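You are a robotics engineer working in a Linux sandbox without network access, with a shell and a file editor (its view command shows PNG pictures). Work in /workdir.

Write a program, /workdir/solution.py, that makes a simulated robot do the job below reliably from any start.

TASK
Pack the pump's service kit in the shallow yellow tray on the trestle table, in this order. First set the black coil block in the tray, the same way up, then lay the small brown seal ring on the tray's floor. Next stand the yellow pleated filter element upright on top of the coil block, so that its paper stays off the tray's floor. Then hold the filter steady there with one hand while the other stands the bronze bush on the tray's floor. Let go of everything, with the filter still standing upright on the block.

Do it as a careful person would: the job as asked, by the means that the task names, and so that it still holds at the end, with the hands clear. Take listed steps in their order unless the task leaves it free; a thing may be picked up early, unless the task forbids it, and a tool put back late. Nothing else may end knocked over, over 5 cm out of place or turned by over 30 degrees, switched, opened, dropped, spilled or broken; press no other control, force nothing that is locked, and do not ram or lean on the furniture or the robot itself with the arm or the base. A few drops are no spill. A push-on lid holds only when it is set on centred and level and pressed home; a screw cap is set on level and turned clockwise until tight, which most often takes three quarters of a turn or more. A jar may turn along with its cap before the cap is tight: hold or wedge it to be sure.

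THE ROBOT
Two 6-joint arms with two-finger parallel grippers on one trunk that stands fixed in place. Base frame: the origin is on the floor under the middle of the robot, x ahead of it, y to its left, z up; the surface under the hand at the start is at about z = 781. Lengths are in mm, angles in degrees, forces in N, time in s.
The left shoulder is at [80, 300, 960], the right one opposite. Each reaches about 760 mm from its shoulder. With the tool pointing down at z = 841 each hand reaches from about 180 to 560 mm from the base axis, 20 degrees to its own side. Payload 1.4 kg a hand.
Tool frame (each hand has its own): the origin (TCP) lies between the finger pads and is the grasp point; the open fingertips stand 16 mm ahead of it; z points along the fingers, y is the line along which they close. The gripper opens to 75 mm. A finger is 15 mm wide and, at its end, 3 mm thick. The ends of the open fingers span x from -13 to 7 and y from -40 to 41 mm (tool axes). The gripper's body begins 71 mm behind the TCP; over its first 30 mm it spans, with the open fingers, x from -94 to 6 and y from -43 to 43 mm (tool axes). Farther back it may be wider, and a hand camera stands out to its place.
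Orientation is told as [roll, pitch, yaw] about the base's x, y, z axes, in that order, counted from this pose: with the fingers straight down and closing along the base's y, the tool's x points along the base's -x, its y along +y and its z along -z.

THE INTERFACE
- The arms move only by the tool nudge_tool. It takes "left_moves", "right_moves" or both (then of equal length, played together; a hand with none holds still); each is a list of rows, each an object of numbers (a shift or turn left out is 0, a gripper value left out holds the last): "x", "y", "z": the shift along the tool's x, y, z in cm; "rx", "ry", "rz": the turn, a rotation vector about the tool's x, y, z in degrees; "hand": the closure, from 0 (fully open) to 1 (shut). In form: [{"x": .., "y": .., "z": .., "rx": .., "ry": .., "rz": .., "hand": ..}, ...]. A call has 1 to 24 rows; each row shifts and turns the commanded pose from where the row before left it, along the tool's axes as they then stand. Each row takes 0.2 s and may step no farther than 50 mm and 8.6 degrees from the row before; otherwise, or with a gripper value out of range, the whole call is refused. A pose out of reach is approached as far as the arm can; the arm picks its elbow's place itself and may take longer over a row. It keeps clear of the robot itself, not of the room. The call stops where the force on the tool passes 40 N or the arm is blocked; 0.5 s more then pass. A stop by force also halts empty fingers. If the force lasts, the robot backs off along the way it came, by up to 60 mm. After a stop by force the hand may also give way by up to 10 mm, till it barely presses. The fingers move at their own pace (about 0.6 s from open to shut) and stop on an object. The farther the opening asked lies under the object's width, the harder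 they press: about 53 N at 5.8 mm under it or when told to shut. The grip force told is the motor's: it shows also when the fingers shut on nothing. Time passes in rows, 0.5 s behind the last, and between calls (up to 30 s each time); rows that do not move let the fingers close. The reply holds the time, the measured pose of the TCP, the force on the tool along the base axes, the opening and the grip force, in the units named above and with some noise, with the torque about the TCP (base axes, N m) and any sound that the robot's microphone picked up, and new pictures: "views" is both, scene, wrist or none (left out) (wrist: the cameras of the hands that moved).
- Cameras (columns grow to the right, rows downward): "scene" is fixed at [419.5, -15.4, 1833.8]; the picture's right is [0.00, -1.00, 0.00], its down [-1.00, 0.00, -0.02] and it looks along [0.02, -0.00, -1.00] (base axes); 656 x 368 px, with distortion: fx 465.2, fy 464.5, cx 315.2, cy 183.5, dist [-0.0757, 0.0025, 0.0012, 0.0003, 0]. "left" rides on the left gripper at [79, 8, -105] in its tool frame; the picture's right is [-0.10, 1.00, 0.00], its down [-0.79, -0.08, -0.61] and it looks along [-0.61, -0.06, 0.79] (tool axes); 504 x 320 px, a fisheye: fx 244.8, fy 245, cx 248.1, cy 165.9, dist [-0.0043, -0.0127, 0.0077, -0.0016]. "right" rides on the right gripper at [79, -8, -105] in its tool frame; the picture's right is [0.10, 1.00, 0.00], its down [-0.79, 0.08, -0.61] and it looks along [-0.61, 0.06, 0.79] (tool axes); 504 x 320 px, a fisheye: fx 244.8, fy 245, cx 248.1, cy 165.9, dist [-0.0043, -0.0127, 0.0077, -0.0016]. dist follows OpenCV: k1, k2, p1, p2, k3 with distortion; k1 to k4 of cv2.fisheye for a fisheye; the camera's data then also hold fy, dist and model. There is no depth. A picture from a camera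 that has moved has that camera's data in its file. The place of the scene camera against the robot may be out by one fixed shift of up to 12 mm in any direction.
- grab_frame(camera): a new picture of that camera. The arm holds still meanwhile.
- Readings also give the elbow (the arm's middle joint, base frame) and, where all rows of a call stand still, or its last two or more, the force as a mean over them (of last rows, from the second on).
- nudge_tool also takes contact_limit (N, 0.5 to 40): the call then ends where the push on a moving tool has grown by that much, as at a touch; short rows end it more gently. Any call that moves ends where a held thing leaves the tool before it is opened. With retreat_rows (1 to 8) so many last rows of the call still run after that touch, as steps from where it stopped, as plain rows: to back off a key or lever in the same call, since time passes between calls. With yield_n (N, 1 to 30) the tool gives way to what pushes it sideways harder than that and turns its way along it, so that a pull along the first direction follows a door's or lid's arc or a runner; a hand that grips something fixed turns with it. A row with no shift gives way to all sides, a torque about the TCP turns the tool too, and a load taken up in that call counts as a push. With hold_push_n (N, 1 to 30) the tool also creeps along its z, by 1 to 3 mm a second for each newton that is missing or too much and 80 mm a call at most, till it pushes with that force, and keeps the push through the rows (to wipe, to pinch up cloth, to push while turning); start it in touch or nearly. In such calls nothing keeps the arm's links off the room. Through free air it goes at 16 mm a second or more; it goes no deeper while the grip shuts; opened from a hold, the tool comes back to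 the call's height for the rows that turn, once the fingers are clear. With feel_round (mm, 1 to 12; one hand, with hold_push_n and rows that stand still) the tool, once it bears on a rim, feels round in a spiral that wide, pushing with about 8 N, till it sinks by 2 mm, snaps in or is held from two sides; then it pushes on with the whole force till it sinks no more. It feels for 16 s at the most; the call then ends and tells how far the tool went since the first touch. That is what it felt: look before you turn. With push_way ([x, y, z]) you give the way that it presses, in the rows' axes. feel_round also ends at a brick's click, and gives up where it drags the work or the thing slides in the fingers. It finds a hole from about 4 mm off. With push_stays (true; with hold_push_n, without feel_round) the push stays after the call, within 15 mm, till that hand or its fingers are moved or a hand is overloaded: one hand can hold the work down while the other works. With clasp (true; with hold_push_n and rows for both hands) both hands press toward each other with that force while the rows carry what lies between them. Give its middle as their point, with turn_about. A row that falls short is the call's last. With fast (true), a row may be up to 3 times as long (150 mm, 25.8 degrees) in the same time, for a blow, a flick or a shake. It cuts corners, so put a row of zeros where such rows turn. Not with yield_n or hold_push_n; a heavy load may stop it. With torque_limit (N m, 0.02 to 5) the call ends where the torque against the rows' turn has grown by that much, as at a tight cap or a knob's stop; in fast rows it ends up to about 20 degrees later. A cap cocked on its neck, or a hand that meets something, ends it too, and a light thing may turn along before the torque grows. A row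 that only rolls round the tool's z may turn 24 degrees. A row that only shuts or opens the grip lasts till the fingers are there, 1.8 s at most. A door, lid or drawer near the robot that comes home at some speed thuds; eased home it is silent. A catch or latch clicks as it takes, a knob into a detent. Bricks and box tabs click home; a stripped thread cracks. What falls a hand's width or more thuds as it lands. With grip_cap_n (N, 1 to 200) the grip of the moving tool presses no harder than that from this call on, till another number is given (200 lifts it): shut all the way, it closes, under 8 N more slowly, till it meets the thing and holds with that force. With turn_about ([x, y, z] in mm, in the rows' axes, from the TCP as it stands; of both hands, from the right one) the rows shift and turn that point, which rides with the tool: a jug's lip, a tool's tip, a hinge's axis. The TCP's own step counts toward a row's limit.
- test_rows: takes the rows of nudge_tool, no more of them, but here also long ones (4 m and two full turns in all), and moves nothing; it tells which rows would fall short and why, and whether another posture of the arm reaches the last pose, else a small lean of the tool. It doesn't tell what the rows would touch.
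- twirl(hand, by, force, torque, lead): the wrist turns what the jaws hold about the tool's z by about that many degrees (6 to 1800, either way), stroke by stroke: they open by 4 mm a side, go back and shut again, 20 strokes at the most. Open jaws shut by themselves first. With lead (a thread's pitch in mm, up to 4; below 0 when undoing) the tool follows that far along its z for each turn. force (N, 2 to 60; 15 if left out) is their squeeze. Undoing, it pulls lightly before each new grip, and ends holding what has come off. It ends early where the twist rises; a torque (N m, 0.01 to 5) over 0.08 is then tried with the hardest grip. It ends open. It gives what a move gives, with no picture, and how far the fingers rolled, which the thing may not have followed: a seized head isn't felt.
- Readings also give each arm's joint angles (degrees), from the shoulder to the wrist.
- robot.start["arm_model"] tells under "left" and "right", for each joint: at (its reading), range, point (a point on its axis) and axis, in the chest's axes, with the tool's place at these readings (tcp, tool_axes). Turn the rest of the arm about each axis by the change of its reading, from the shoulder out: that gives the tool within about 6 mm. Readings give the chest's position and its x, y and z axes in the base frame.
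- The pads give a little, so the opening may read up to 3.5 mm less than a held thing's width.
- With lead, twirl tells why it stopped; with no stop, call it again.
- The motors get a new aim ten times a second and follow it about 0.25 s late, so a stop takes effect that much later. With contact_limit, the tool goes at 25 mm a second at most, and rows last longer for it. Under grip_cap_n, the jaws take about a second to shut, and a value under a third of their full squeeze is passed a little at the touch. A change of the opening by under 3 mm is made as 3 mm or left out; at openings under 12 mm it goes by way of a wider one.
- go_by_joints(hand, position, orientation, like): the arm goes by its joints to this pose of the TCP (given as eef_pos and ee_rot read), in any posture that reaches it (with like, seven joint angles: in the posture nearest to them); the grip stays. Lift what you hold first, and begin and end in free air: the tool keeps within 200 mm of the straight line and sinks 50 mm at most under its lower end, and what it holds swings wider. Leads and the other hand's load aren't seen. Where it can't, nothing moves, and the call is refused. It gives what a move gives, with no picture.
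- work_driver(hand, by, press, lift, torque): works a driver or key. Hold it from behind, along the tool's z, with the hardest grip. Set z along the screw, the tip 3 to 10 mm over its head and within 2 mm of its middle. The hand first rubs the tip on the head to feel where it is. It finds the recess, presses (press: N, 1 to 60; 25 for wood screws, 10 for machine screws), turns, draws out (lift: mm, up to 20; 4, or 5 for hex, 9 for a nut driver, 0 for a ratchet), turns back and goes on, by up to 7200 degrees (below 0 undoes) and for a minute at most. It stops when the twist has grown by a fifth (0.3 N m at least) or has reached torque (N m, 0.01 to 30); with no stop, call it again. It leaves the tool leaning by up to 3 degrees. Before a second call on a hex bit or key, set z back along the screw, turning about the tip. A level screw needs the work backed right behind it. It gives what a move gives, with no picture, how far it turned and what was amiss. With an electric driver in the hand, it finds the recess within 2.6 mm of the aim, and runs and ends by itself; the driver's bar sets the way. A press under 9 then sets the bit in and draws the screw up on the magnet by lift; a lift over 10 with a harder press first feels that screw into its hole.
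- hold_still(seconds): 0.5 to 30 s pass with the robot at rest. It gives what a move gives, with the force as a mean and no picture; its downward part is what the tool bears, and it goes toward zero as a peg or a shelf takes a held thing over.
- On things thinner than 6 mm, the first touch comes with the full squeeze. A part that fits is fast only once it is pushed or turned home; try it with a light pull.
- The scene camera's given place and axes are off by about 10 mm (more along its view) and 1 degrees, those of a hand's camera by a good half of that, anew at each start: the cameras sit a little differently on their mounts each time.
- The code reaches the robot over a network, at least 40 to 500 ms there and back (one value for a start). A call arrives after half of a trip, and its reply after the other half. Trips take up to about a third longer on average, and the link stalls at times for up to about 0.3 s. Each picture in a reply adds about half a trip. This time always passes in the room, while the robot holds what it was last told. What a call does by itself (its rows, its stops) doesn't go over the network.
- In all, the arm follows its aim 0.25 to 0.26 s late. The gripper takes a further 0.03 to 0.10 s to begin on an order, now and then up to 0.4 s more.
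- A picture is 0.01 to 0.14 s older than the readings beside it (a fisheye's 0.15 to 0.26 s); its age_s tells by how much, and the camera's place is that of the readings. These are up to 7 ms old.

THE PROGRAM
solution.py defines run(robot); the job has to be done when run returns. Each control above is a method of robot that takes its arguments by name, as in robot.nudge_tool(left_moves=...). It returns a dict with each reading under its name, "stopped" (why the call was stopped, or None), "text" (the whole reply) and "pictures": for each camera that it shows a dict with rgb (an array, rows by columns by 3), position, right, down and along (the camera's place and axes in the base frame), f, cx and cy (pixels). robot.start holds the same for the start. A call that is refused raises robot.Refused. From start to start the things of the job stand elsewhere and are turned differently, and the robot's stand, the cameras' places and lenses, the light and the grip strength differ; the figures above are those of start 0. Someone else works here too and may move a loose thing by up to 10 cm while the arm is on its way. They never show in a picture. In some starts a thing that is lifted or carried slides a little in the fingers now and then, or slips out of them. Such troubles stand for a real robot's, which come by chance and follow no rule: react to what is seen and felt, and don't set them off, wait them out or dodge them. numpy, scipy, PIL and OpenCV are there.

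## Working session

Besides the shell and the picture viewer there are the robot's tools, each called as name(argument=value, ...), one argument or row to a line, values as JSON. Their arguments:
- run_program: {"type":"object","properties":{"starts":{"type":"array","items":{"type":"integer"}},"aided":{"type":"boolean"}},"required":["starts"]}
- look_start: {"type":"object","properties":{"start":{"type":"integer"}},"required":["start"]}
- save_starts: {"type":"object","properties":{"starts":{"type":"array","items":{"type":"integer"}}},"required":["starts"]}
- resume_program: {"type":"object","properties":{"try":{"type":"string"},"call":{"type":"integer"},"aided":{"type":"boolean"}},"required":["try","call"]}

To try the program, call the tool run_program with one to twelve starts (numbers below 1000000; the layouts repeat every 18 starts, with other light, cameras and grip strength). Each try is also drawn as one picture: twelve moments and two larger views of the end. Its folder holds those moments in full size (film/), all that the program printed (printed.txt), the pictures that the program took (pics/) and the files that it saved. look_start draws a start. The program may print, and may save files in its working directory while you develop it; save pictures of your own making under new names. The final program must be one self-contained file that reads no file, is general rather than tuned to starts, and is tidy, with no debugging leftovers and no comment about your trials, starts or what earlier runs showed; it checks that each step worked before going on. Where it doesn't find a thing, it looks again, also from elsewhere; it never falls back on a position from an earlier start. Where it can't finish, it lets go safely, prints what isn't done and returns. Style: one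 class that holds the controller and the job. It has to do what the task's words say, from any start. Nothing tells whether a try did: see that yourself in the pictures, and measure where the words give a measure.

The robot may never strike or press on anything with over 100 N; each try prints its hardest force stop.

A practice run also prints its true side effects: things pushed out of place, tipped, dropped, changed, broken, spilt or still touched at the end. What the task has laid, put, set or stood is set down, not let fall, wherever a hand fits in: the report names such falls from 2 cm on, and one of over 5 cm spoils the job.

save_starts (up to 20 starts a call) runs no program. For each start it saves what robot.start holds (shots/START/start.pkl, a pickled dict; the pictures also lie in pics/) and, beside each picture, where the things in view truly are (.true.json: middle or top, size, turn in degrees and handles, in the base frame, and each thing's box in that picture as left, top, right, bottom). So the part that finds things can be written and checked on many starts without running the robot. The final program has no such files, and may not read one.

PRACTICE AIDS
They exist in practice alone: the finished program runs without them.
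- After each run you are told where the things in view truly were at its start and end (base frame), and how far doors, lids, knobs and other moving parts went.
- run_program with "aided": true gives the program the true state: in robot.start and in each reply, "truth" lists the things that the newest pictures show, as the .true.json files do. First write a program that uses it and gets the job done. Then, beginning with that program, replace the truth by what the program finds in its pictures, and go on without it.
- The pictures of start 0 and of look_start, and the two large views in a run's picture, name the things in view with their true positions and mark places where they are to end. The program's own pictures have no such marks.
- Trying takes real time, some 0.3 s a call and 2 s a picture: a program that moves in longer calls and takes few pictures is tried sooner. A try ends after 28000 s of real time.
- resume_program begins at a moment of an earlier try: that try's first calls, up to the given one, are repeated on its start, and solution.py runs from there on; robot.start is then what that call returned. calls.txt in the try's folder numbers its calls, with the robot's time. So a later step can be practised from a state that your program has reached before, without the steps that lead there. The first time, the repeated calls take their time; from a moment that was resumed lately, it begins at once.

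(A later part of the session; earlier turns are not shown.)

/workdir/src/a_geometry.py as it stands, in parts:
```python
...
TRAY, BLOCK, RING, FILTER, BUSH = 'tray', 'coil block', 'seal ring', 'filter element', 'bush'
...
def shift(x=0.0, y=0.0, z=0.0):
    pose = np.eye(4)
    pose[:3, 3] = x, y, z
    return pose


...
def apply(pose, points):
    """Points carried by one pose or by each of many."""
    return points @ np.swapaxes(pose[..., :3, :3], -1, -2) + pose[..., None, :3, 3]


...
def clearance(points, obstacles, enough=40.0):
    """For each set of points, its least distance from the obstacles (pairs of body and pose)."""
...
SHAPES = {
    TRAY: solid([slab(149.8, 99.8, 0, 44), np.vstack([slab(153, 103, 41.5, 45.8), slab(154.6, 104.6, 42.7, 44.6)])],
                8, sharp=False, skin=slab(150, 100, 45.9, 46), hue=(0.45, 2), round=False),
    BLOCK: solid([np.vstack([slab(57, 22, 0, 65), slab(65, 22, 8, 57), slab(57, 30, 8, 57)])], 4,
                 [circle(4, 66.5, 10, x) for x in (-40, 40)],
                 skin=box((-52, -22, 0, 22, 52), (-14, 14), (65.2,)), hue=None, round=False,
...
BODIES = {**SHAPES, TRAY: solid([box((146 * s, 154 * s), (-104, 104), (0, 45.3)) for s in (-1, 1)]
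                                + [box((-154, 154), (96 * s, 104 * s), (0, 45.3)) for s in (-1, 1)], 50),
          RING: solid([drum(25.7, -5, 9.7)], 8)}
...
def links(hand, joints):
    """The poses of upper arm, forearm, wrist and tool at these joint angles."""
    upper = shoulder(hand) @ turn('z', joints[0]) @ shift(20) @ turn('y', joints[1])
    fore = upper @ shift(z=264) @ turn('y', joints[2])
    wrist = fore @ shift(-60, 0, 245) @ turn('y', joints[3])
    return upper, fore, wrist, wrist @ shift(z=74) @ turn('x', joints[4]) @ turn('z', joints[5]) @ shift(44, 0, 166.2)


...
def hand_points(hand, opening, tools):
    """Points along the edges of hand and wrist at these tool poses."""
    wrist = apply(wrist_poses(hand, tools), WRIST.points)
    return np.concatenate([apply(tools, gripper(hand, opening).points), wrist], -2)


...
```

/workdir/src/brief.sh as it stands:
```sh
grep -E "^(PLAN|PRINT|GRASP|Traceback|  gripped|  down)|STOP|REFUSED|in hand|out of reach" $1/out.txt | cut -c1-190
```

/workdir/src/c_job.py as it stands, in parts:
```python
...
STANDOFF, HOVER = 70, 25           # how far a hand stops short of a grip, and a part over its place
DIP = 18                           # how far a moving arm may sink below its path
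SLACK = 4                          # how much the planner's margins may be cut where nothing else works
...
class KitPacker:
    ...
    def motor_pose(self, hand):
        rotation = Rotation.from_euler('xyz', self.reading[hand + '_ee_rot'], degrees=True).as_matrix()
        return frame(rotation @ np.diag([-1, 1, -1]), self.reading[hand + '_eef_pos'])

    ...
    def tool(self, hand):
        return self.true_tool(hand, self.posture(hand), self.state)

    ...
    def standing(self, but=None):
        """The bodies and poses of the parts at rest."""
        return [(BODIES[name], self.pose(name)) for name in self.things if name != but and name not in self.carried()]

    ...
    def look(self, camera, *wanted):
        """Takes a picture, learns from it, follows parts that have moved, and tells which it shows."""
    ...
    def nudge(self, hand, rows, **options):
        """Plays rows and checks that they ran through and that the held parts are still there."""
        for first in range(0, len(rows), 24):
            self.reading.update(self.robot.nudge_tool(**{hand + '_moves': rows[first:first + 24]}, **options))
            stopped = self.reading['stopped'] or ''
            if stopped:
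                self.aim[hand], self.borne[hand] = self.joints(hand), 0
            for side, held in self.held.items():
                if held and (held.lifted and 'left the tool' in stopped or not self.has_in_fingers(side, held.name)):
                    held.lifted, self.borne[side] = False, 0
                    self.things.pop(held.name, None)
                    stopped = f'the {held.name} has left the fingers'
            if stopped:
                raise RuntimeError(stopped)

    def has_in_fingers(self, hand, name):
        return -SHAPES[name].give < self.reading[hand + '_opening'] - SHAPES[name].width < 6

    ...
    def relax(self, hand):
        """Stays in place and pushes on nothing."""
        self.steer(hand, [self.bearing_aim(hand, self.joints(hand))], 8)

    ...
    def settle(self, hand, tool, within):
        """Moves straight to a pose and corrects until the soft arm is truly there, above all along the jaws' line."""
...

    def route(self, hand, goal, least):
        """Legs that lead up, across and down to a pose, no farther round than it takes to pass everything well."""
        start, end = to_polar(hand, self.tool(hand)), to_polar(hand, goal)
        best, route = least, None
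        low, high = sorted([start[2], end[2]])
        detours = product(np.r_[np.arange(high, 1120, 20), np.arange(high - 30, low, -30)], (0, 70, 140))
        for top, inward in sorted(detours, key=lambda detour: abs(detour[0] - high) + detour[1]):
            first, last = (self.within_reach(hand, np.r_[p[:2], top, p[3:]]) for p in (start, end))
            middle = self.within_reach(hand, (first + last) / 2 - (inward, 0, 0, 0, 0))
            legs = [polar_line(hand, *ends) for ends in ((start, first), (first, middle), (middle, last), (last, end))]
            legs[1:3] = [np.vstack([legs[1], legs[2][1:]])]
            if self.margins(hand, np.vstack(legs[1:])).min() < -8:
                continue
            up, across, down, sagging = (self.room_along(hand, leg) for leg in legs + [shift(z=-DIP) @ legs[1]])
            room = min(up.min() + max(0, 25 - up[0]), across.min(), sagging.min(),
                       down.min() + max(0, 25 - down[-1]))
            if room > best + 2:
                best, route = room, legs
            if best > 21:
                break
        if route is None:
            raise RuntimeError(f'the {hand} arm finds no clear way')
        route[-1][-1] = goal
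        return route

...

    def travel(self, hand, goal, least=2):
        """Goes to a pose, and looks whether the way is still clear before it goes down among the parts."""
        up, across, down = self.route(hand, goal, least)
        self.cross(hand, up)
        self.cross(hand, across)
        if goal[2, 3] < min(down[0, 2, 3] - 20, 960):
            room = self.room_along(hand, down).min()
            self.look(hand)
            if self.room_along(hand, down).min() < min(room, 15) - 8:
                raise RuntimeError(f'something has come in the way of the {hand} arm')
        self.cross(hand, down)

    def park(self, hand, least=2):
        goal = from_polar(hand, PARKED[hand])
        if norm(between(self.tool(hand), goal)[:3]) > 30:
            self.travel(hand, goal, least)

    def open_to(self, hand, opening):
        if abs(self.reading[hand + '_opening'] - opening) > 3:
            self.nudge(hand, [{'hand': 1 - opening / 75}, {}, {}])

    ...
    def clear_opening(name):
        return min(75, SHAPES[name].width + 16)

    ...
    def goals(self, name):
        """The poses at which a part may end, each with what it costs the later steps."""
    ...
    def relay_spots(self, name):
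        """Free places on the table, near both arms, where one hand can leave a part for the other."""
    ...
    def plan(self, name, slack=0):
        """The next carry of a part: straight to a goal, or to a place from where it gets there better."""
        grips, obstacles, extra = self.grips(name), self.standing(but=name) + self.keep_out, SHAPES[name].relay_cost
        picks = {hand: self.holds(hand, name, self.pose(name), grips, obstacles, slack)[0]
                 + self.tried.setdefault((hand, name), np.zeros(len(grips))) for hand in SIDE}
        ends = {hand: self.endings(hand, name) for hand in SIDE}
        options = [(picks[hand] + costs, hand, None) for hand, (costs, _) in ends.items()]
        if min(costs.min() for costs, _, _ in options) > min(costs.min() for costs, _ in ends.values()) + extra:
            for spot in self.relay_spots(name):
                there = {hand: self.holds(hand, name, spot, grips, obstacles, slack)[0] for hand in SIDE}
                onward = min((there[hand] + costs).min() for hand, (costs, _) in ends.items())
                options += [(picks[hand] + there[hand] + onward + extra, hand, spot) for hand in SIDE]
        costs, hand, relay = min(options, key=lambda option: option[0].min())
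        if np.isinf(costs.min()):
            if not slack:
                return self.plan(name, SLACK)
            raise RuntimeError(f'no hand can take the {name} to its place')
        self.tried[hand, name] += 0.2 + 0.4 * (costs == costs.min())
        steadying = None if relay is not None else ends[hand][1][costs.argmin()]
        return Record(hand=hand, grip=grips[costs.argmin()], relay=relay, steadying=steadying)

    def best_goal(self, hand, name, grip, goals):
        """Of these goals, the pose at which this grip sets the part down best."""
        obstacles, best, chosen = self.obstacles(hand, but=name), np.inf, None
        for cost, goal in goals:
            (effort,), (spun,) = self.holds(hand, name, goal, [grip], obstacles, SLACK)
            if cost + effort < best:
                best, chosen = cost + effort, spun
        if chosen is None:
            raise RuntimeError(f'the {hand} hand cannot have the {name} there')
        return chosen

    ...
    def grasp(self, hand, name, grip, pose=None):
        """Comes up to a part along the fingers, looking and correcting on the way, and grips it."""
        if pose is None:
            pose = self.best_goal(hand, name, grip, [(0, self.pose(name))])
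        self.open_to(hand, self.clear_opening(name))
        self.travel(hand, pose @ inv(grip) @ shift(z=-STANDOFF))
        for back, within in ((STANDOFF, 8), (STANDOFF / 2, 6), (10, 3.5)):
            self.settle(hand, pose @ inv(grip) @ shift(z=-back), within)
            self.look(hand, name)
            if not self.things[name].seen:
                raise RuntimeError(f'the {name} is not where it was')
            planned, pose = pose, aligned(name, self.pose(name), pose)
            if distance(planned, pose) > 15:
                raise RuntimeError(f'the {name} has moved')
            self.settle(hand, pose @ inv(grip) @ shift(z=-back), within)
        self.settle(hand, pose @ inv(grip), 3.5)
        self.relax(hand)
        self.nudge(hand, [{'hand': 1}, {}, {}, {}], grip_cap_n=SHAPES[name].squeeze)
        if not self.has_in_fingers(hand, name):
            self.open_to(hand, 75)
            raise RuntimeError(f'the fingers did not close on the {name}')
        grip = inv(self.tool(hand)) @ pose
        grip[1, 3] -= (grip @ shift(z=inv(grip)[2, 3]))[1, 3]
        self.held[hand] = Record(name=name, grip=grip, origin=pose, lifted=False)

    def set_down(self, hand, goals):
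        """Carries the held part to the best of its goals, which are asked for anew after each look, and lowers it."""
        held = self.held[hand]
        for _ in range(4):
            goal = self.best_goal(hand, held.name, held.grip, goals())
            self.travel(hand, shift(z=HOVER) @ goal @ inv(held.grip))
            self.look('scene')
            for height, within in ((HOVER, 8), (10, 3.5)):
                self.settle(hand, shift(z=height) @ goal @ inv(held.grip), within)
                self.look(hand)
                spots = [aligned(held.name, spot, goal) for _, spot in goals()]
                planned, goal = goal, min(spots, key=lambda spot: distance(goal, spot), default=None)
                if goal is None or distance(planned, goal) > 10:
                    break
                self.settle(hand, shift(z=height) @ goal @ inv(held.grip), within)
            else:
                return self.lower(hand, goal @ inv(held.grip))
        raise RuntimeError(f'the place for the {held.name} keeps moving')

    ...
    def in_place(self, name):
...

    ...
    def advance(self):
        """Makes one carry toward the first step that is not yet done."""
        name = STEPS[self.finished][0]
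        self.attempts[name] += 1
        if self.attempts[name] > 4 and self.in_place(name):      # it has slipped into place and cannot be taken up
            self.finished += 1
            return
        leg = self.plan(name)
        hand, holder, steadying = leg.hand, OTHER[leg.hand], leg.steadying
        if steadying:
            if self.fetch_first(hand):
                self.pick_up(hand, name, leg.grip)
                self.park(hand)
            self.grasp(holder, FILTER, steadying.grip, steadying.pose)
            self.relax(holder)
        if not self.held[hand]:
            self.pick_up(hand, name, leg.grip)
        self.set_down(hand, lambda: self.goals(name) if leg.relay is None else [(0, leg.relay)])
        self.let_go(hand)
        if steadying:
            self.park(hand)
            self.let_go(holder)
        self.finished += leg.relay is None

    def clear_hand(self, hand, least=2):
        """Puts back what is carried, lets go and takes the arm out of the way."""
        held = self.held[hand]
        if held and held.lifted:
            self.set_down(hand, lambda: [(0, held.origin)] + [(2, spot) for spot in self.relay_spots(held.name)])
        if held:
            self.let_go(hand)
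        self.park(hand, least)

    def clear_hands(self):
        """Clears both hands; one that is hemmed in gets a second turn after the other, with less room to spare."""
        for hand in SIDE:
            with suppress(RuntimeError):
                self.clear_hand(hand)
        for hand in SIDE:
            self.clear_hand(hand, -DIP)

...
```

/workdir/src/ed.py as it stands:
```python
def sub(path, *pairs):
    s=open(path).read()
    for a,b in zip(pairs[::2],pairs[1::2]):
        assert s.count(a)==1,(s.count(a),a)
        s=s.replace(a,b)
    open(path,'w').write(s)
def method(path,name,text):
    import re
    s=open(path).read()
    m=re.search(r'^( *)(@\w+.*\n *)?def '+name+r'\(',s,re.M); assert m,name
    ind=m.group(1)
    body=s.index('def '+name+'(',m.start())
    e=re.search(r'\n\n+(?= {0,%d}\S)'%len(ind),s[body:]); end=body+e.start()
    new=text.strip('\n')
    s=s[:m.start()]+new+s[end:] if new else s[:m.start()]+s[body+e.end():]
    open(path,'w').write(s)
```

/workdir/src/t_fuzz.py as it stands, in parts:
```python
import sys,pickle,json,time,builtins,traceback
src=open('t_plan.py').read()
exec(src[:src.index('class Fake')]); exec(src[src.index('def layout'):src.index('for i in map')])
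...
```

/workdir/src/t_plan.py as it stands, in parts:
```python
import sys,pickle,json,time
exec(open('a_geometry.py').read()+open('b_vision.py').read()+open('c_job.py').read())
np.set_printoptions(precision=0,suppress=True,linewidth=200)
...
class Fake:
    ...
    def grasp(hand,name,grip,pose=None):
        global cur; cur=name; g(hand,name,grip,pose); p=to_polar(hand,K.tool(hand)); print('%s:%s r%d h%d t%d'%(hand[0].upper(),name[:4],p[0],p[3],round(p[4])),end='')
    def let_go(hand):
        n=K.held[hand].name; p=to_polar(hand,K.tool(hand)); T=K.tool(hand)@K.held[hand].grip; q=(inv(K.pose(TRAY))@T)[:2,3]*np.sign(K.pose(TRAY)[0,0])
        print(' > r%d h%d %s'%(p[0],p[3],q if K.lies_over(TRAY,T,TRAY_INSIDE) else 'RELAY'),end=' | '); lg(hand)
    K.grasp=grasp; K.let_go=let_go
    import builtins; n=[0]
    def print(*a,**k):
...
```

```bash
cd /workdir/runs; bash ../src/brief.sh 012_start102 | tail -22; awk '/GRASP .* bush/{c++} c>=1' 012_start102/out.txt | grep -v " miss " | cut -c1-210 | head -100
```

```text
      in hand: change [ 0.1 -0.2 -0.2] [0.2 0.4 0. ] err[4.3 2.2 1.2] tilt 0.5
      in hand: change [ 0.2 -0.1  1.5] [0.3 1.7 0. ] err[ 4.  -1.2  3.8] tilt 2.2
      in hand: change [-0.9 -0.1  0.1] [0.1 0.6 0. ] err[ 4.3 -0.5  4.4] tilt 2.3
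      in hand: change [-0.5  0.1 -1.2] [-0.2 -1.   0. ] err[5.  2.5 2.3] TILT 2 tilt 0.9
  down at [476.8 -29.2 868.7 -15.   63.4] part [476.2  67.2 784.5] in tray [ 158.7 -171.1    3.2]
PLAN filter element () right  (0.3s)
GRASP right filter element
  gripped at [554.2  41.6 857.1  -0.2  29.7] TCP in part [-1.4  0.  76. ]
      in hand: change [-0.7 -0.1  2.7] [-0.1 -0.2 -0. ] err[3.8 1.5 3.1] tilt 0.3
      in hand: change [ 0.1 -0.1 -2. ] [-0.   0.1 -0. ] err[5.  2.1 1.3] tilt 0.4
      in hand: change [-0.3 -0.   1.1] [-0.1  1.5 -0. ] err[6.1 2.4 3.7] tilt 1.3
  down at [533.8   9.1 927.   -0.1  31.6] part [ 590.1 -214.7  852.8] in tray [-62.2  37.2  71.4]
PLAN bush () left  (5.9s)
GRASP right filter element
  gripped at [536.8   9.3 931.   -0.2  30.3] TCP in part [ 0.6 -0.  80.8]
GRASP left bush
    #220 t510 l 4 rows [575.8  58.5 799.6] F [-0.2 -0.   0.6] op 34.6 32.1 {'grip_cap_n': 35} STOP stopped in row 1 (left hand): the held thing left the tool; the commanded pose is now the m
PRINT Trying again: stopped in row 1 (left hand): the held thing left the tool; the commanded pose is now the measured one.
PRINT Trying again: no hand can take the bush to its place.
PRINT Trying again: no hand can take the bush to its place.
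PRINT Trying again: no hand can take the bush to its place.
PRINT The kit is packed.
GRASP left bush
    #204 t473 l 3 rows [327.4 402.1 973.1] F [ 0.8 -0.2  0.2] op 51.1 0.1  
    #205 t478 l 23 rows [544.2  75.4 973.6] F [-2.3  0.8 -0.4] op 51.1 0.1  
    #206 look left want []: tray 0.82, bush 0.77, seal 0.65, filt 0.59, coil 0.51  (1.8s)
    #207 t484 l 12 rows [544.1  73.8 860.9] F [-0.6  0.7  2.1] op 51.1 0.0  
    #208 look left want ['bush']: tray 0.84, bush 0.80, filt 0.55, coil 0.54, seal 0.50  (2.2s)
        bush [579.6  56.5 780.3]  err[ 4.6  2.5 -0.5]
    #209 t488 l 7 rows [556.6  67.3 825.5] F [-8.   4.   0.3] op 51.1 0.2  
    #210 t490 l 5 rows [559.7  65.6 829.9] F [-2.8  1.4 -2. ] op 51.1 0.0  
    #211 look left want ['bush']: tray 0.83, bush 0.78, coil 0.56, filt 0.52, seal 0.39  (2.5s)
        bush [579.7  56.5 780.3]  err[ 4.7  2.5 -0.5]
    #212 t495 l 11 rows [568.8  60.6 805.8] F [-8.   4.1  0.8] op 51.1 0.0  
    #213 t497 l 4 rows [571.3  59.4 805.5] F [ 3.6 -1.5 -1.1] op 51.1 0.0  
    #214 t498 l 4 rows [571.4  59.4 809. ] F [ 5.9 -2.9 -2. ] op 51.1 0.0  
    #215 look left want ['bush']: tray 0.79, bush 0.73, filt 0.65, coil 0.54  (2.3s)
        bush [579.8  56.5 780.2]  err[ 4.8  2.5 -0.5]
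    #216 t503 l 8 rows [572.1  58.8 797.3] F [-6.2  3.3  0. ] op 51.1 0.0  
    #217 t505 l 5 rows [573.8  58.6 798.2] F [-2.7  1.5 -0.9] op 51.1 0.0  
    #218 t507 l 4 rows [574.4  58.  799. ] F [ 0.   0.3 -1.6] op 51.1 0.1  
    #219 t508 l 4 rows [574.9  58.7 798.1] F [ 0.9 -0.5  0.4] op 51.1 0.0  
    #220 t510 l 4 rows [575.8  58.5 799.6] F [-0.2 -0.   0.6] op 34.6 32.1 {'grip_cap_n': 35} STOP stopped in row 1 (left hand): the held thing left the tool; the commanded pose is now the measured one
PRINT Trying again: stopped in row 1 (left hand): the held thing left the tool; the commanded pose is now the measured one.
      TRUTH moved bush [575.0, 53.0, 798.0] -> [571.0, 55.0, 956.0] tilt 7
    #221 t513 l 11 rows [572.5  61.2 956. ] F [-1.   0.3 -4.4] op 34.6 32.5  
      TRUTH moved bush [571.0, 55.0, 956.0] -> [329.0, 403.0, 966.0] tilt 23
    #222 t518 l 24 rows [327.8 400.1 970.3] F [ 3.5  0.7 -0.1] op 34.6 32.2  
    #223 t520 l 1 rows [327.8 400.1 970.3] F [ 3.4  0.8 -0.2] op 34.6 32.6  
LET GO right
    #224 t522 r 3 rows [ 584.8 -216.1  929.8] F [-0.6  0.1 -0.2] op 74.9 0.0  
    #225 t525 r 10 rows [ 549.9 -222.5  998. ] F [ 0.4 -0.1 -2. ] op 74.9 0.1  
    #226 look right want ['filt']: tray 0.88, filt 0.83, seal 0.82, coil 0.71  (1.8s)
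        filter element [ 587.9 -215.   850.6]  err[7.9 1.  0.9]
    #227 t528 r 7 rows [ 549.4 -221.5 1038.7] F [-7.4 -1.  -3.7] op 74.9 0.1  
    #228 t533 r 19 rows [ 323.1 -409.9 1039.1] F [ 3.7 -0.5  2. ] op 74.9 0.2  
    #229 t535 r 6 rows [ 322.2 -410.9  974.1] F [-0.2 -0.7  1.4] op 74.9 0.3  
    #230 look scene want ['tray', 'coil', 'seal', 'filt', 'bush']: tray 0.92, filt 0.68, seal 0.53, coil 0.52  (2.3s)
        tray [ 549.9 -154.7  781.4]  err[4.9 2.3 1.3] yaw0.4
        filter element [ 587.7 -215.   850.6]  err[7.7 1.  0.9]
        coil block [ 589.4 -214.1  785.1]  err[4.4 2.9 0.6] yaw0.5
        seal ring [ 568.8 -117.2  784.1]  err[ 4.8  2.8 -0.9]
    #231 look scene want ['bush']: tray 0.92, filt 0.68, coil 0.54, seal 0.52  (2.7s)
      TRUTH moved bush [328.0, 403.0, 966.0] -> [324.0, 403.0, 978.0] tilt 23
    #232 t542 l 4 rows [323.8 399.3 982.8] F [-0.8 -0.4 -4.5] op 34.6 32.6  
      TRUTH moved bush [324.0, 403.0, 978.0] -> [390.0, 143.0, 978.0] tilt 22
    #233 t545 l 16 rows [390.7 148.1 983.1] F [-6.7  3.3 -4.9] op 34.6 32.3  
    #234 look left want ['bush']: tray 0.82, coil 0.51, filt 0.42, seal 0.39  (1.9s)
      TRUTH moved bush [390.0, 143.0, 978.0] -> [417.0, 28.0, 977.0] tilt 6
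    #235 t550 l 11 rows [418.5  35.2 980.1] F [-3.5  3.6 -4. ] op 34.6 31.9  
    #236 look left want ['bush']: tray 0.85, filt 0.74, seal 0.67, coil 0.57  (2.6s)
      TRUTH moved bush [417.0, 28.0, 977.0] -> [495.0, 195.0, 981.0] tilt 7
    #237 t557 l 17 rows [494.4 199.9 983.1] F [-7.4  0.7 -4.7] op 34.6 32.2  
    #238 look left want ['bush']: tray 0.72, coil 0.58, filt 0.49, seal 0.36  (1.9s)
      TRUTH moved bush [495.0, 195.0, 981.0] -> [331.0, 404.0, 981.0] tilt 24
    #239 t563 l 16 rows [330.1 401.  985.3] F [5.  1.1 0.2] op 34.6 32.1  
      TRUTH moved bush [331.0, 404.0, 981.0] -> [325.0, 405.0, 965.0] tilt 25
    #240 t564 l 4 rows [324.9 401.5 969.5] F [-0.4 -0.2 -0.8] op 34.6 32.0  
    #241 t566 r 4 rows [ 320.4 -409.9  984.9] F [-0.1 -0.9 -2.6] op 74.9 0.2  
    #242 t570 r 17 rows [ 391.6 -145.9  985. ] F [-5.9 -3.  -2.9] op 74.9 0.1  
    #243 look right want ['bush']: tray 0.93, seal 0.85, filt 0.79, coil 0.62  (2.0s)
    #244 t574 r 5 rows [ 392.8 -146.5 1025.2] F [5.7 2.4 3.4] op 74.9 0.1  
    #245 t577 r 11 rows [ 493.  -202.7 1022.3] F [-2.   0.1 -0.5] op 74.9 0.0  
    #246 t579 r 7 rows [ 493.1 -202.2  983.9] F [5.9 1.  2. ] op 74.9 0.0  
    #247 look right want ['bush']: tray 0.90, filt 0.79, coil 0.75, seal 0.74, bush 0.46  (2.3s)
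        bush [ 591.3 -278.5  785. ] NEW err[ 266.3 -683.5 -161.8] TILT 25
    #248 t583 r 7 rows [ 492.6 -202.7 1024.1] F [-7.5 -0.6 -3.8] op 74.9 0.0  
    #249 t587 r 16 rows [ 324.8 -409.8 1025.8] F [ 3.8 -1.2  2.2] op 74.9 0.0  
    #250 t589 r 6 rows [ 320.8 -410.7  972.2] F [ 0.9 -1.1  1.8] op 74.9 0.0  
PRINT Trying again: no hand can take the bush to its place.
    #251 look scene want ['tray', 'coil', 'seal', 'filt', 'bush']: tray 0.92, filt 0.68, coil 0.54, seal 0.52  (2.1s)
        tray [ 550.  -154.8  781.5]  err[5.  2.2 1.4] yaw0.5
        filter element [ 587.1 -214.6  850.6]  err[7.1 1.4 0.8]
        coil block [ 589.6 -214.1  785.1]  err[4.6 2.9 0.6] yaw0.5
        seal ring [ 568.9 -117.2  784.1]  err[ 4.9  2.8 -0.9]
PRINT Trying again: no hand can take the bush to its place.
    #252 look scene want ['tray', 'coil', 'seal', 'filt', 'bush']: tray 0.92, filt 0.68, coil 0.53, seal 0.52  (2.1s)
        tray [ 550.1 -154.8  781.5]  err[5.1 2.2 1.4] yaw0.5
        filter element [ 587.1 -214.6  850.6]  err[7.1 1.4 0.8]
        coil block [ 589.6 -214.1  785.1]  err[4.6 2.9 0.6] yaw0.5
        seal ring [ 568.9 -117.2  784.1]  err[ 4.9  2.8 -0.9]
PRINT Trying again: no hand can take the bush to its place.
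    #253 look scene want ['tray', 'coil', 'seal', 'filt', 'bush']: tray 0.92, filt 0.68, coil 0.53, seal 0.52  (2.8s)
        tray [ 550.1 -154.8  781.5]  err[5.1 2.2 1.4] yaw0.5
        filter element [ 587.  -214.6  850.6]  err[7.  1.4 0.9]
        coil block [ 589.6 -214.1  785.1]  err[4.6 2.9 0.6] yaw0.5
        seal ring [ 568.9 -117.2  784.1]  err[ 4.9  2.8 -0.9]
    #254 look scene want ['tray', 'coil', 'seal', 'filt', 'bush']: tray 0.92, filt 0.68, coil 0.53, seal 0.53  (2.1s)
        tray [ 550.1 -154.8  781.5]  err[5.1 2.2 1.4] yaw0.5
        filter element [ 586.9 -214.6  850.6]  err[6.9 1.4 0.9]
        coil block [ 589.6 -214.1  785.1]  err[4.6 2.9 0.6] yaw0.5
        seal ring [ 569.  -117.2  784.1]  err[ 5.   2.8 -0.9]
PRINT The kit is packed.
```

```bash
cd /workdir/src; cp c_job.py ../dev/c_job_before_v4.py; export PYTHONPATH=$PYTHONPATH:.; python - <<'P'
from ed import *
sub('c_job.py',
"""                    stopped = f'the {held.name} has left the fingers'""",
"""                    stopped = f'the {held.name} is not in the fingers'""",
"""        self.settle(hand, pose @ inv(grip), 3.5)
        self.relax(hand)
        self.nudge(hand, [{'hand': 1}, {}, {}, {}], grip_cap_n=SHAPES[name].squeeze)
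        if not self.has_in_fingers(hand, name):
            self.open_to(hand, 75)
            raise RuntimeError(f'the fingers did not close on the {name}')
        grip = inv(self.tool(hand)) @ pose
        grip[1, 3] -= (grip @ shift(z=inv(grip)[2, 3]))[1, 3]
        self.held[hand] = Record(name=name, grip=grip, origin=pose, lifted=False)
""",
"""        self.settle(hand, pose @ inv(grip), 3.5)
        if links(hand, self.aim[hand])[-1][2, 3] < self.motor_pose(hand)[2, 3]:      # it may press on the table
            self.relax(hand)
        held = self.held[hand] = Record(name=name, grip=grip, origin=pose, lifted=False)
        self.nudge(hand, [{'hand': 1}, {}, {}, {}], grip_cap_n=SHAPES[name].squeeze)
        held.grip = inv(self.tool(hand)) @ pose
        held.grip[1, 3] -= (held.grip @ shift(z=inv(held.grip)[2, 3]))[1, 3]
""",
"""    def route(self, hand, goal, least):""",
"""    def route(self, hand, goal, slack):""",
"""        best, route = least, None""",
"""        best, route = 2 - slack, None""",
"""    def travel(self, hand, goal, least=2):""",
"""    def travel(self, hand, goal, slack=0):""",
"""self.route(hand, goal, least)""",
"""self.route(hand, goal, slack)""",
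"""    def park(self, hand, least=2):""",
"""    def park(self, hand, slack=0):""",
"""            self.travel(hand, goal, least)""",
"""            self.travel(hand, goal, slack)""",
"""    def best_goal(self, hand, name, grip, goals):""",
"""    def best_goal(self, hand, name, grip, goals, slack=0):""",
"""[grip], obstacles, SLACK)""",
"""[grip], obstacles, SLACK + slack)""",
"""    def set_down(self, hand, goals):""",
"""    def set_down(self, hand, goals, slack=0):""",
"""            goal = self.best_goal(hand, held.name, held.grip, goals())
            self.travel(hand, shift(z=HOVER) @ goal @ inv(held.grip))""",
"""            goal = self.best_goal(hand, held.name, held.grip, goals(), slack)
            self.travel(hand, shift(z=HOVER) @ goal @ inv(held.grip), slack)""",
"""    def clear_hand(self, hand, least=2):""",
"""    def clear_hand(self, hand, slack=0):""",
"""            self.set_down(hand, lambda: [(0, held.origin)] + [(2, spot) for spot in self.relay_spots(held.name)])
""",
"""            spots = [(0, held.origin)] + [(2, spot) for spot in self.relay_spots(held.name)]
            self.set_down(hand, lambda: spots, slack)
""",
"""        self.park(hand, least)""",
"""        self.park(hand, slack)""",
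"""            self.clear_hand(hand, -DIP)""",
"""            self.clear_hand(hand, DIP)""",
"""                return self.plan(name, SLACK)
""",
"""                return self.plan(name, SLACK)
            self.things[name].seen = False
""",
"""        if self.attempts[name] > 4 and self.in_place(name):      # it has slipped into place and cannot be taken up
            self.finished += 1
""",
"""        if self.attempts[name] > 4 and name in self.look('scene') and self.in_place(name):
            self.finished += 1       # it has slipped into place and cannot be taken up
""")
P
cat > t_room.py <<'P'
src=open('t_plan.py').read()
src=src.replace("print('%s:%s r%d h%d t%d'%(hand[0].upper(),name[:4],p[0],p[3],round(p[4])),end='')","print('%s:%s r%d h%d t%d %s'%(hand[0].upper(),name[:4],p[0],p[3],round(p[4]),rooms(hand,name)),end='')")
src=src.replace("else 'RELAY'),end=' | ')","else 'RELAY'),rooms(hand,n),end=' | ')")
def rooms(hand,name):
    T=K.tool(hand); ways=np.stack([T,T@shift(z=-35),T@shift(z=-70),shift(z=25)@T]); P=hand_points(hand,K.clear_opening(name),ways)
    back=apply(inv(T),P[0])[:,2]<-45; ob=K.standing(but=name)
    return '{f%d b%d}'%(clearance(P[:,~back],ob).min(),clearance(P[:,back],ob).min())
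exec(src)
P
export OMP_NUM_THREADS=1; time (python t_room.py 0 2 4 6 8 10 12 14 16 > /tmp/a.txt 2>&1 & python t_room.py 1 3 5 7 9 11 13 15 17 > /tmp/b.txt 2>&1; wait); cat /tmp/a.txt /tmp/b.txt
```

```text
0 R:coil r499 h36 t30 {f40 b28} > r553 h1 [  5. -38.] {f6 b14} | L:seal r421 h0 t10 {f40 b40} > r483 h0 RELAY {f40 b29} | R:seal r528 h0 t20 {f40 b40} > r440 h0 [-105.  -40.] {f7 b2} | R:filt r645 h0 t50 {f40 b40} > r549 h0 [  0. -38.] {f40 b40} | R:filt r549 h29 t38 {f40 b40}L:bush r575 h0 t55 {f40 b40} > r681 h0 [-87.  38.] {f-3 b-2} |  > r549 h29 [ -0. -38.] {f40 b40} | The kit is packed.
[23s] 2 R:coil r444 h38 t10 {f40 b40} > r419 h-1 [ 63. -38.] {f7 b20} | L:seal r461 h45 t10 {f34 b24} > r429 h0 RELAY {f40 b40} | R:seal r443 h0 t10 {f40 b36} > r396 h75 [30. 40.] {f18 b8} | R:filt r576 h0 t38 {f40 b40} > r417 h0 [ 61. -38.] {f40 b40} | R:filt r417 h30 t20 {f40 b40}L:bush r634 h0 t44 {f40 b40} > r611 h0 [-59.  13.] {f12 b7} |  > r417 h30 [ 60. -38.] {f40 b40} | The kit is packed.
[53s] 4 R:coil r534 h-21 t20 {f40 b40} > r387 h-12 [-56. -37.] {f7 b16} | L:seal r387 h0 t20 {f40 b40} > r510 h-30 [-60.  40.] {f18 b11} | L:filt r624 h0 t44 {f34 b40} > r581 h0 [-60. -39.] {f40 b40} | R:filt r383 h0 t38 {f40 b40}L:bush r623 h0 t44 {f40 b40} > r605 h-30 [61. 13.] {f14 b11} |  > r383 h0 [-60. -38.] {f40 b40} | The kit is packed.
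[61s] 6 R:coil r496 h-34 t20 {f21 b33} > r348 h-4 [-56. -38.] {f6 b16} | L:seal r360 h0 t30 {f40 b40} > r556 h-30 [-30.  40.] {f9 b9} | L:filt r716 h14 t67 {f40 b38} > r617 h0 [-59. -39.] {f40 b28} | R:filt r345 h14 t38 {f40 b40}L:bush r528 h0 t44 {f40 b40} > r629 h-15 [61. 13.] {f12 b8} |  > r345 h14 [-60. -38.] {f40 b40} | The kit is packed.
[59s] 8 R:coil r514 h40 t20 {f40 b40} > r496 h-11 [ 64. -37.] {f6 b17} | L:seal r387 h0 t10 {f40 b40} > r483 h0 RELAY {f40 b40} | R:seal r528 h0 t20 {f40 b30} > r462 h60 [-0. 55.] {f10 b-6} | R:filt r719 h-30 t82 {f40 b18} > r489 h-30 [ 61. -38.] {f40 b27} | R:filt r492 h29 t30 {f40 b40}L:bush r661 h0 t50 {f40 b40} > r604 h-15 [-59.  14.] {f7 b2} |  > r492 h29 [ 60. -38.] {f40 b40} | The kit is packed.
[51s] 10 R:coil r536 h-51 t30 {f40 b36} > r368 h-24 [-55. -36.] {f8 b11} | L:seal r285 h-30 t20 {f40 b40} > r513 h-45 [-30.  40.] {f20 b13} | L:filt r653 h0 t50 {f36 b40} > r557 h0 [-59. -38.] {f40 b40} | R:filt r363 h0 t38 {f40 b40}L:bush r579 h0 t38 {f40 b40} > r597 h-30 [62. 14.] {f18 b15} |  > r363 h0 [-59. -38.] {f40 b40} | The kit is packed.
[81s] 12 R:coil r529 h-31 t20 {f40 b40} > r532 h-34 [ 63. -36.] {f7 b18} | L:seal r460 h0 t10 {f40 b40} > r401 h0 RELAY {f40 b23} | R:seal r527 h0 t20 {f37 b32} > r530 h45 [-0. 40.] {f12 b-1} | L:filt r683 h0 t60 {f40 b36} > r470 h-30 RELAY {f28 b40} | R:filt r552 h0 t30 {f40 b40} > r530 h0 [ 62. -37.] {f40 b40} | R:filt r529 h44 t44 {f40 b40}L:bush r567 h0 t30 {f40 b40} > r575 h15 [-87.  15.] {f15 b13} |  > r529 h44 [ 60. -38.] {f40 b40} | The kit is packed.
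[52s] 14 R:coil r474 h-72 t20 {f40 b40} > r465 h-10 [ 64. -37.] {f6 b17} | L:seal r289 h-45 t30 {f40 b40} > r570 h-30 [-0. 40.] {f7 b3} | L:filt r634 h0 t60 {f40 b40} > r673 h0 [ 61. -39.] {f40 b40} | L:bush r635 h-15 t44 {f8 b28}R:filt r462 h29 t30 {f40 b40} > r537 h-45 [-95.  14.] {f12 b9} |  > r462 h29 [ 60. -38.] {f40 b40} | The kit is packed.
[58s] 16 R:coil r490 h-12 t10 {f40 b40} > r283 h-24 [-57. -37.] {f7 b18} | L:seal r418 h15 t10 {f35 b24} > r461 h-30 [-60.  55.] {f18 b5} | L:filt r461 h0 t38 {f38 b40} > r544 h0 [-59. -39.] {f40 b40} | R:filt r281 h29 t44 {f40 b40}L:bush r526 h0 t30 {f40 b40} > r564 h-15 [60. 14.] {f24 b10} |  > r281 h29 [-60. -38.] {f40 b40} | The kit is packed.
[72s] 1 R:coil r541 h-61 t38 {f40 b40} > r573 h5 [ 66. -39.] {f5 b11} | R:seal r486 h0 t30 {f40 b40} > r533 h-60 [30. 40.] {f0 b-2} | R:filt r648 h0 t50 {f32 b23} > r568 h0 [ 61. -38.] {f40 b40} | R:filt r568 h44 t50 {f40 b40}L:bush r573 h0 t38 {f40 b40} > r616 h-15 [-87.  38.] {f5 b4} |  > r568 h44 [ 60. -38.] {f40 b40} | The kit is packed.
[39s] 3 L:coil r419 h-17 t38 {f40 b40} > r565 h45 [-57.  34.] {f9 b9} | L:seal r549 h0 t30 {f40 b40} > r438 h0 RELAY {f40 b40} | R:seal r526 h0 t20 {f40 b30} > r457 h-90 [ -0. -40.] {f17 b-6} | L:filt r559 h0 t38 {f40 b40} > r562 h0 [-58.  36.] {f40 b40} | R:filt r429 h14 t50 {f40 b40}L:bush r695 h0 t55 {f40 b40} > r678 h-15 [90. 14.] {f6 b-2} |  > r429 h14 [-59.  38.] {f40 b40} | The kit is packed.
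[48s] 5 R:coil r532 h32 t30 {f40 b27} > r548 h-12 [ 65. -37.] {f7 b14} | R:seal r620 h0 t38 {f40 b40} > r421 h-30 [-60. -40.] {f7 b8} | R:filt r705 h0 t67 {f40 b40} > r544 h-15 [ 61. -38.] {f40 b39} | R:filt r544 h44 t44 {f40 b40}L:bush r429 h0 t30 {f40 b40} > r556 h45 [-94.  40.] {f11 b7} |  > r544 h44 [ 60. -38.] {f40 b40} | The kit is packed.
[38s] 7 R:coil r489 h-36 t20 {f40 b40} > r513 h-11 [ 64. -37.] {f6 b17} | L:seal r433 h0 t10 {f40 b40} > r401 h45 RELAY {f40 b22} | R:seal r527 h0 t20 {f40 b40} > r474 h75 [-0. 40.] {f15 b-3} | R:filt r528 h15 t30 {f28 b40} > r510 h0 [ 61. -38.] {f40 b40} | R:filt r510 h44 t44 {f40 b40}L:bush r661 h0 t50 {f40 b40} > r582 h30 [-59.  13.] {f7 b4} |  > r510 h44 [ 60. -38.] {f40 b40} | The kit is packed.
[58s] 9 L:coil r507 h-15 t38 {f40 b40} > r561 h50 [-58.  34.] {f9 b9} | R:seal r563 h0 t30 {f40 b40} > r546 h45 [95. 55.] {f3 b6} | L:filt r701 h0 t67 {f38 b40} > r558 h0 [-60.  37.] {f40 b31} | R:bush r571 h-45 t38 {f7 b10}L:filt r557 h-29 t55 {f40 b40} > r523 h0 [ 96. -40.] {f8 b2} |  > r557 h-29 [-60.  38.] {f40 b40} | The kit is packed.
[54s] 11 R:coil r560 h31 t30 {f40 b28} > r480 h-19 [-55. -36.] {f7 b13} | R:seal r586 h0 t44 {f40 b40} > r627 h-30 [88. 15.] {f-2 b-4} | L:filt r593 h0 t55 {f40 b40} > r638 h0 [-60. -39.] {f40 b40} | R:filt r476 h59 t50 {f40 b40}L:bush r527 h0 t44 {f40 b40} > r584 h-45 [-59.  40.] {f1 b-1} |  > r476 h59 [-60. -38.] {f40 b40} | The kit is packed.
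[37s] 13 R:coil r499 h-46 t20 {f29 b33} > r526 h-7 [ 64. -38.] {f6 b18} | L:seal r470 h0 t20 {f40 b40} > r481 h0 RELAY {f34 b25} | R:seal r528 h0 t20 {f34 b28} > r483 h60 [-0. 55.] {f6 b-4} | L:filt r676 h14 t67 {f32 b40} > r701 h0 [ 61. -39.] {f40 b29} | R:filt r523 h44 t38 {f40 b40}L:bush r497 h0 t30 {f40 b40} > r546 h-45 [-88.  39.] {f11 b10} |  > r523 h44 [ 60. -38.] {f40 b40} | The kit is packed.
[60s] 15 R:coil r513 h-12 t20 {f40 b40} > r444 h-2 [ 64. -38.] {f6 b17} | L:seal r455 h0 t10 {f40 b40} > r483 h0 RELAY {f40 b34} | R:seal r528 h0 t20 {f40 b40} > r421 h75 [30. 40.] {f11 b-1} | R:filt r660 h-14 t55 {f40 b40} > r442 h0 [ 61. -38.] {f40 b40} | R:filt r441 h29 t30 {f40 b40}L:bush r563 h0 t30 {f40 b40} > r557 h-30 [-60.  54.] {f4 b6} |  > r441 h29 [ 60. -38.] {f40 b40} | The kit is packed.
[55s] 17 R:coil r473 h85 t20 {f40 b40} > r513 h-6 [ 64. -38.] {f6 b18} | L:seal r342 h0 t10 {f40 b40} > r401 h0 RELAY {f40 b26} | R:seal r527 h0 t20 {f40 b40} > r498 h60 [30. 55.] {f5 b-6} | R:filt r618 h0 t44 {f40 b40} > r510 h0 [ 61. -38.] {f40 b40} | R:filt r509 h44 t50 {f40 b40}L:bush r647 h0 t44 {f40 b40} > r634 h-15 [-59.  13.] {f11 b7} |  > r509 h44 [ 60. -38.] {f40 b40} | The kit is packed.
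[37s] 
real	8m31.445s
user	15m4.864s
sys	0m25.277s
```

```bash
cd /workdir/src; cat > t_room.py <<'P'
src=open('t_plan.py').read()
src=src.replace("print('%s:%s r%d h%d t%d'%(hand[0].upper(),name[:4],p[0],p[3],round(p[4])),end='')","print('%s:%s r%d h%d t%d %s'%(hand[0].upper(),name[:4],p[0],p[3],round(p[4]),rooms(hand,name,K.tool(hand))),end='')")
src=src.replace("K.grasp=grasp;","""lw=K.lower
    def lower(hand,tool): print(rooms(hand,K.held[hand].name,tool),end=''); lw(hand,tool)
    K.lower=lower; K.grasp=grasp;""")
def rooms(hand,name,T):
    ways=np.stack([T,T@shift(z=-35),T@shift(z=-70),shift(z=25)@T]); P=hand_points(hand,K.clear_opening(name),ways)
    back=apply(inv(T),P[0])[:,2]<-45; ob=K.standing(but=name); tray=[o for o in ob if o[0] is BODIES[TRAY]]; rest=[o for o in ob if o[0] is not BODIES[TRAY]]
    return '{T %d %d P %d %d}'%(clearance(P[:,~back],tray).min(),clearance(P[:,back],tray).min(),clearance(P[:,~back],rest).min(),clearance(P[:,back],rest).min())
exec(src)
P
export OMP_NUM_THREADS=1; time (python t_room.py 0 2 4 6 8 10 12 14 16 > /tmp/a.txt 2>&1 & python t_room.py 1 3 5 7 9 11 13 15 17 > /tmp/b.txt 2>&1; wait); cat /tmp/a.txt /tmp/b.txt | sed 's/{T 40 40 P 40 40}//g'
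```

```text
0 R:coil r499 h36 t30 {T 40 28 P 40 40}{T 11 32 P 40 40} > r553 h1 [  5. -38.] | L:seal r421 h0 t10  > r483 h0 RELAY | R:seal r528 h0 t20 {T 8 17 P 16 22} > r440 h0 [-105.  -40.] | R:filt r645 h0 t50  > r549 h0 [  0. -38.] | R:filt r549 h29 t38 L:bush r575 h0 t55 {T 9 16 P 32 40} > r681 h0 [-87.  38.] |  > r549 h29 [ -0. -38.] | The kit is packed.
[21s] 2 R:coil r444 h38 t10 {T 14 40 P 40 40} > r419 h-1 [ 63. -38.] | L:seal r461 h45 t10 {T 40 40 P 34 24} > r429 h0 RELAY | R:seal r443 h0 t10 {T 40 40 P 40 36}{T 18 31 P 28 28} > r396 h75 [30. 40.] | R:filt r576 h0 t38  > r417 h0 [ 61. -38.] | R:filt r417 h30 t20 L:bush r634 h0 t44 {T 21 16 P 35 40} > r611 h0 [-59.  13.] |  > r417 h30 [ 60. -38.] | The kit is packed.
[56s] 4 R:coil r534 h-21 t20 {T 14 37 P 40 40} > r387 h-12 [-56. -37.] | L:seal r387 h0 t20 {T 25 25 P 19 25} > r510 h-30 [-60.  40.] | L:filt r624 h0 t44 {T 34 40 P 40 40} > r581 h0 [-60. -39.] | R:filt r383 h0 t38 L:bush r623 h0 t44 {T 24 21 P 29 39} > r605 h-30 [61. 13.] |  > r383 h0 [-60. -38.] | The kit is packed.
[65s] 6 R:coil r496 h-34 t20 {T 21 33 P 40 40}{T 13 37 P 40 40} > r348 h-4 [-56. -38.] | L:seal r360 h0 t30 {T 19 18 P 32 40} > r556 h-30 [-30.  40.] | L:filt r716 h14 t67 {T 40 40 P 40 38} > r617 h0 [-59. -39.] | R:filt r345 h14 t38 L:bush r528 h0 t44 {T 22 20 P 25 34} > r629 h-15 [61. 13.] |  > r345 h14 [-60. -38.] | The kit is packed.
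[63s] 8 R:coil r514 h40 t20 {T 13 37 P 40 40} > r496 h-11 [ 64. -37.] | L:seal r387 h0 t10  > r483 h0 RELAY | R:seal r528 h0 t20 {T 40 30 P 40 40}{T 17 34 P 29 14} > r462 h60 [-0. 55.] | R:filt r719 h-30 t82 {T 40 18 P 40 40} > r489 h-30 [ 61. -38.] | R:filt r492 h29 t30 L:bush r661 h0 t50 {T 17 16 P 15 37} > r604 h-15 [-59.  14.] |  > r492 h29 [ 60. -38.] | The kit is packed.
[57s] 10 R:coil r536 h-51 t30 {T 40 36 P 40 40}{T 11 33 P 40 40} > r368 h-24 [-55. -36.] | L:seal r285 h-30 t20 {T 26 27 P 21 26} > r513 h-45 [-30.  40.] | L:filt r653 h0 t50 {T 36 40 P 40 40} > r557 h0 [-59. -38.] | R:filt r363 h0 t38 L:bush r579 h0 t38 {T 27 21 P 24 33} > r597 h-30 [62. 14.] |  > r363 h0 [-59. -38.] | The kit is packed.
[77s] 12 R:coil r529 h-31 t20 {T 14 37 P 40 40} > r532 h-34 [ 63. -36.] | L:seal r460 h0 t10 {T 40 34 P 40 40} > r401 h0 RELAY | R:seal r527 h0 t20 {T 37 32 P 40 40}{T 29 34 P 19 18} > r530 h45 [-0. 40.] | L:filt r683 h0 t60 {T 40 40 P 40 36}{T 29 40 P 40 40} > r470 h-30 RELAY | R:filt r552 h0 t30  > r530 h0 [ 62. -37.] | R:filt r529 h44 t44 L:bush r567 h0 t30 {T 22 21 P 40 40} > r575 h15 [-87.  15.] |  > r529 h44 [ 60. -38.] | The kit is packed.
[48s] 14 R:coil r474 h-72 t20 {T 14 37 P 40 40} > r465 h-10 [ 64. -37.] | L:seal r289 h-45 t30 {T 15 12 P 38 40} > r570 h-30 [-0. 40.] | L:filt r634 h0 t60  > r673 h0 [ 61. -39.] | L:bush r635 h-15 t44 {T 8 28 P 40 40}R:filt r462 h29 t30 {T 19 16 P 30 40} > r537 h-45 [-95.  14.] |  > r462 h29 [ 60. -38.] | The kit is packed.
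[57s] 16 R:coil r490 h-12 t10 {T 14 40 P 40 40} > r283 h-24 [-57. -37.] | L:seal r418 h15 t10 {T 40 40 P 35 24}{T 22 21 P 25 22} > r461 h-30 [-60.  55.] | L:filt r461 h0 t38 {T 40 40 P 38 40} > r544 h0 [-59. -39.] | R:filt r281 h29 t44 L:bush r526 h0 t30 {T 32 24 P 28 28} > r564 h-15 [60. 14.] |  > r281 h29 [-60. -38.] | The kit is packed.
[66s] 1 R:coil r541 h-61 t38 {T 11 28 P 40 40} > r573 h5 [ 66. -39.] | R:seal r486 h0 t30 {T 5 12 P 14 22} > r533 h-60 [30. 40.] | R:filt r648 h0 t50 {T 32 23 P 40 40} > r568 h0 [ 61. -38.] | R:filt r568 h44 t50 L:bush r573 h0 t38 {T 12 14 P 40 40} > r616 h-15 [-87.  38.] |  > r568 h44 [ 60. -38.] | The kit is packed.
[40s] 3 L:coil r419 h-17 t38 {T 11 26 P 40 40} > r565 h45 [-57.  34.] | L:seal r549 h0 t30  > r438 h0 RELAY | R:seal r526 h0 t20 {T 40 30 P 40 30}{T 23 34 P 27 16} > r457 h-90 [ -0. -40.] | L:filt r559 h0 t38  > r562 h0 [-58.  36.] | R:filt r429 h14 t50 L:bush r695 h0 t55 {T 19 12 P 15 10} > r678 h-15 [90. 14.] |  > r429 h14 [-59.  38.] | The kit is packed.
[53s] 5 R:coil r532 h32 t30 {T 40 27 P 40 40}{T 11 32 P 40 40} > r548 h-12 [ 65. -37.] | R:seal r620 h0 t38 {T 13 14 P 38 40} > r421 h-30 [-60. -40.] | R:filt r705 h0 t67  > r544 h-15 [ 61. -38.] | R:filt r544 h44 t44 L:bush r429 h0 t30 {T 15 19 P 30 40} > r556 h45 [-94.  40.] |  > r544 h44 [ 60. -38.] | The kit is packed.
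[39s] 7 R:coil r489 h-36 t20 {T 13 37 P 40 40} > r513 h-11 [ 64. -37.] | L:seal r433 h0 t10 {T 40 40 P 40 32} > r401 h45 RELAY | R:seal r527 h0 t20 {T 23 34 P 23 17} > r474 h75 [-0. 40.] | R:filt r528 h15 t30 {T 28 40 P 40 40} > r510 h0 [ 61. -38.] | R:filt r510 h44 t44 L:bush r661 h0 t50 {T 19 14 P 14 40} > r582 h30 [-59.  13.] |  > r510 h44 [ 60. -38.] | The kit is packed.
[59s] 9 L:coil r507 h-15 t38 {T 11 26 P 40 40} > r561 h50 [-58.  34.] | R:seal r563 h0 t30 {T 10 17 P 30 22} > r546 h45 [95. 55.] | L:filt r701 h0 t67 {T 38 40 P 40 40} > r558 h0 [-60.  37.] | R:bush r571 h-45 t38 {T 7 10 P 33 40}L:filt r557 h-29 t55 {T 11 7 P 36 31} > r523 h0 [ 96. -40.] |  > r557 h-29 [-60.  38.] | The kit is packed.
[62s] 11 R:coil r560 h31 t30 {T 40 28 P 40 40}{T 11 33 P 40 40} > r480 h-19 [-55. -36.] | R:seal r586 h0 t44 {T 23 16 P 14 11} > r627 h-30 [88. 15.] | L:filt r593 h0 t55  > r638 h0 [-60. -39.] | R:filt r476 h59 t50 L:bush r527 h0 t44 {T 12 10 P 33 21} > r584 h-45 [-59.  40.] |  > r476 h59 [-60. -38.] | The kit is packed.
[37s] 13 R:coil r499 h-46 t20 {T 29 33 P 40 40}{T 14 37 P 40 40} > r526 h-7 [ 64. -38.] | L:seal r470 h0 t20 {T 34 35 P 40 40} > r481 h0 RELAY | R:seal r528 h0 t20 {T 34 28 P 40 40}{T 13 34 P 25 15} > r483 h60 [-0. 55.] | L:filt r676 h14 t67 {T 32 40 P 40 40} > r701 h0 [ 61. -39.] | R:filt r523 h44 t38 L:bush r497 h0 t30 {T 20 19 P 28 40} > r546 h-45 [-88.  39.] |  > r523 h44 [ 60. -38.] | The kit is packed.
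[55s] 15 R:coil r513 h-12 t20 {T 14 37 P 40 40} > r444 h-2 [ 64. -38.] | L:seal r455 h0 t10 {T 40 40 P 40 39} > r483 h0 RELAY | R:seal r528 h0 t20 {T 28 34 P 18 18} > r421 h75 [30. 40.] | R:filt r660 h-14 t55  > r442 h0 [ 61. -38.] | R:filt r441 h29 t30 L:bush r563 h0 t30 {T 13 19 P 32 40} > r557 h-30 [-60.  54.] |  > r441 h29 [ 60. -38.] | The kit is packed.
[51s] 17 R:coil r473 h85 t20 {T 13 37 P 40 40} > r513 h-6 [ 64. -38.] | L:seal r342 h0 t10 {T 40 40 P 40 36} > r401 h0 RELAY | R:seal r527 h0 t20 {T 13 33 P 25 14} > r498 h60 [30. 55.] | R:filt r618 h0 t44  > r510 h0 [ 61. -38.] | R:filt r509 h44 t50 L:bush r647 h0 t44 {T 22 19 P 40 40} > r634 h-15 [-59.  13.] |  > r509 h44 [ 60. -38.] | The kit is packed.
[37s] 
real	8m30.449s
user	15m10.108s
sys	0m25.634s
```

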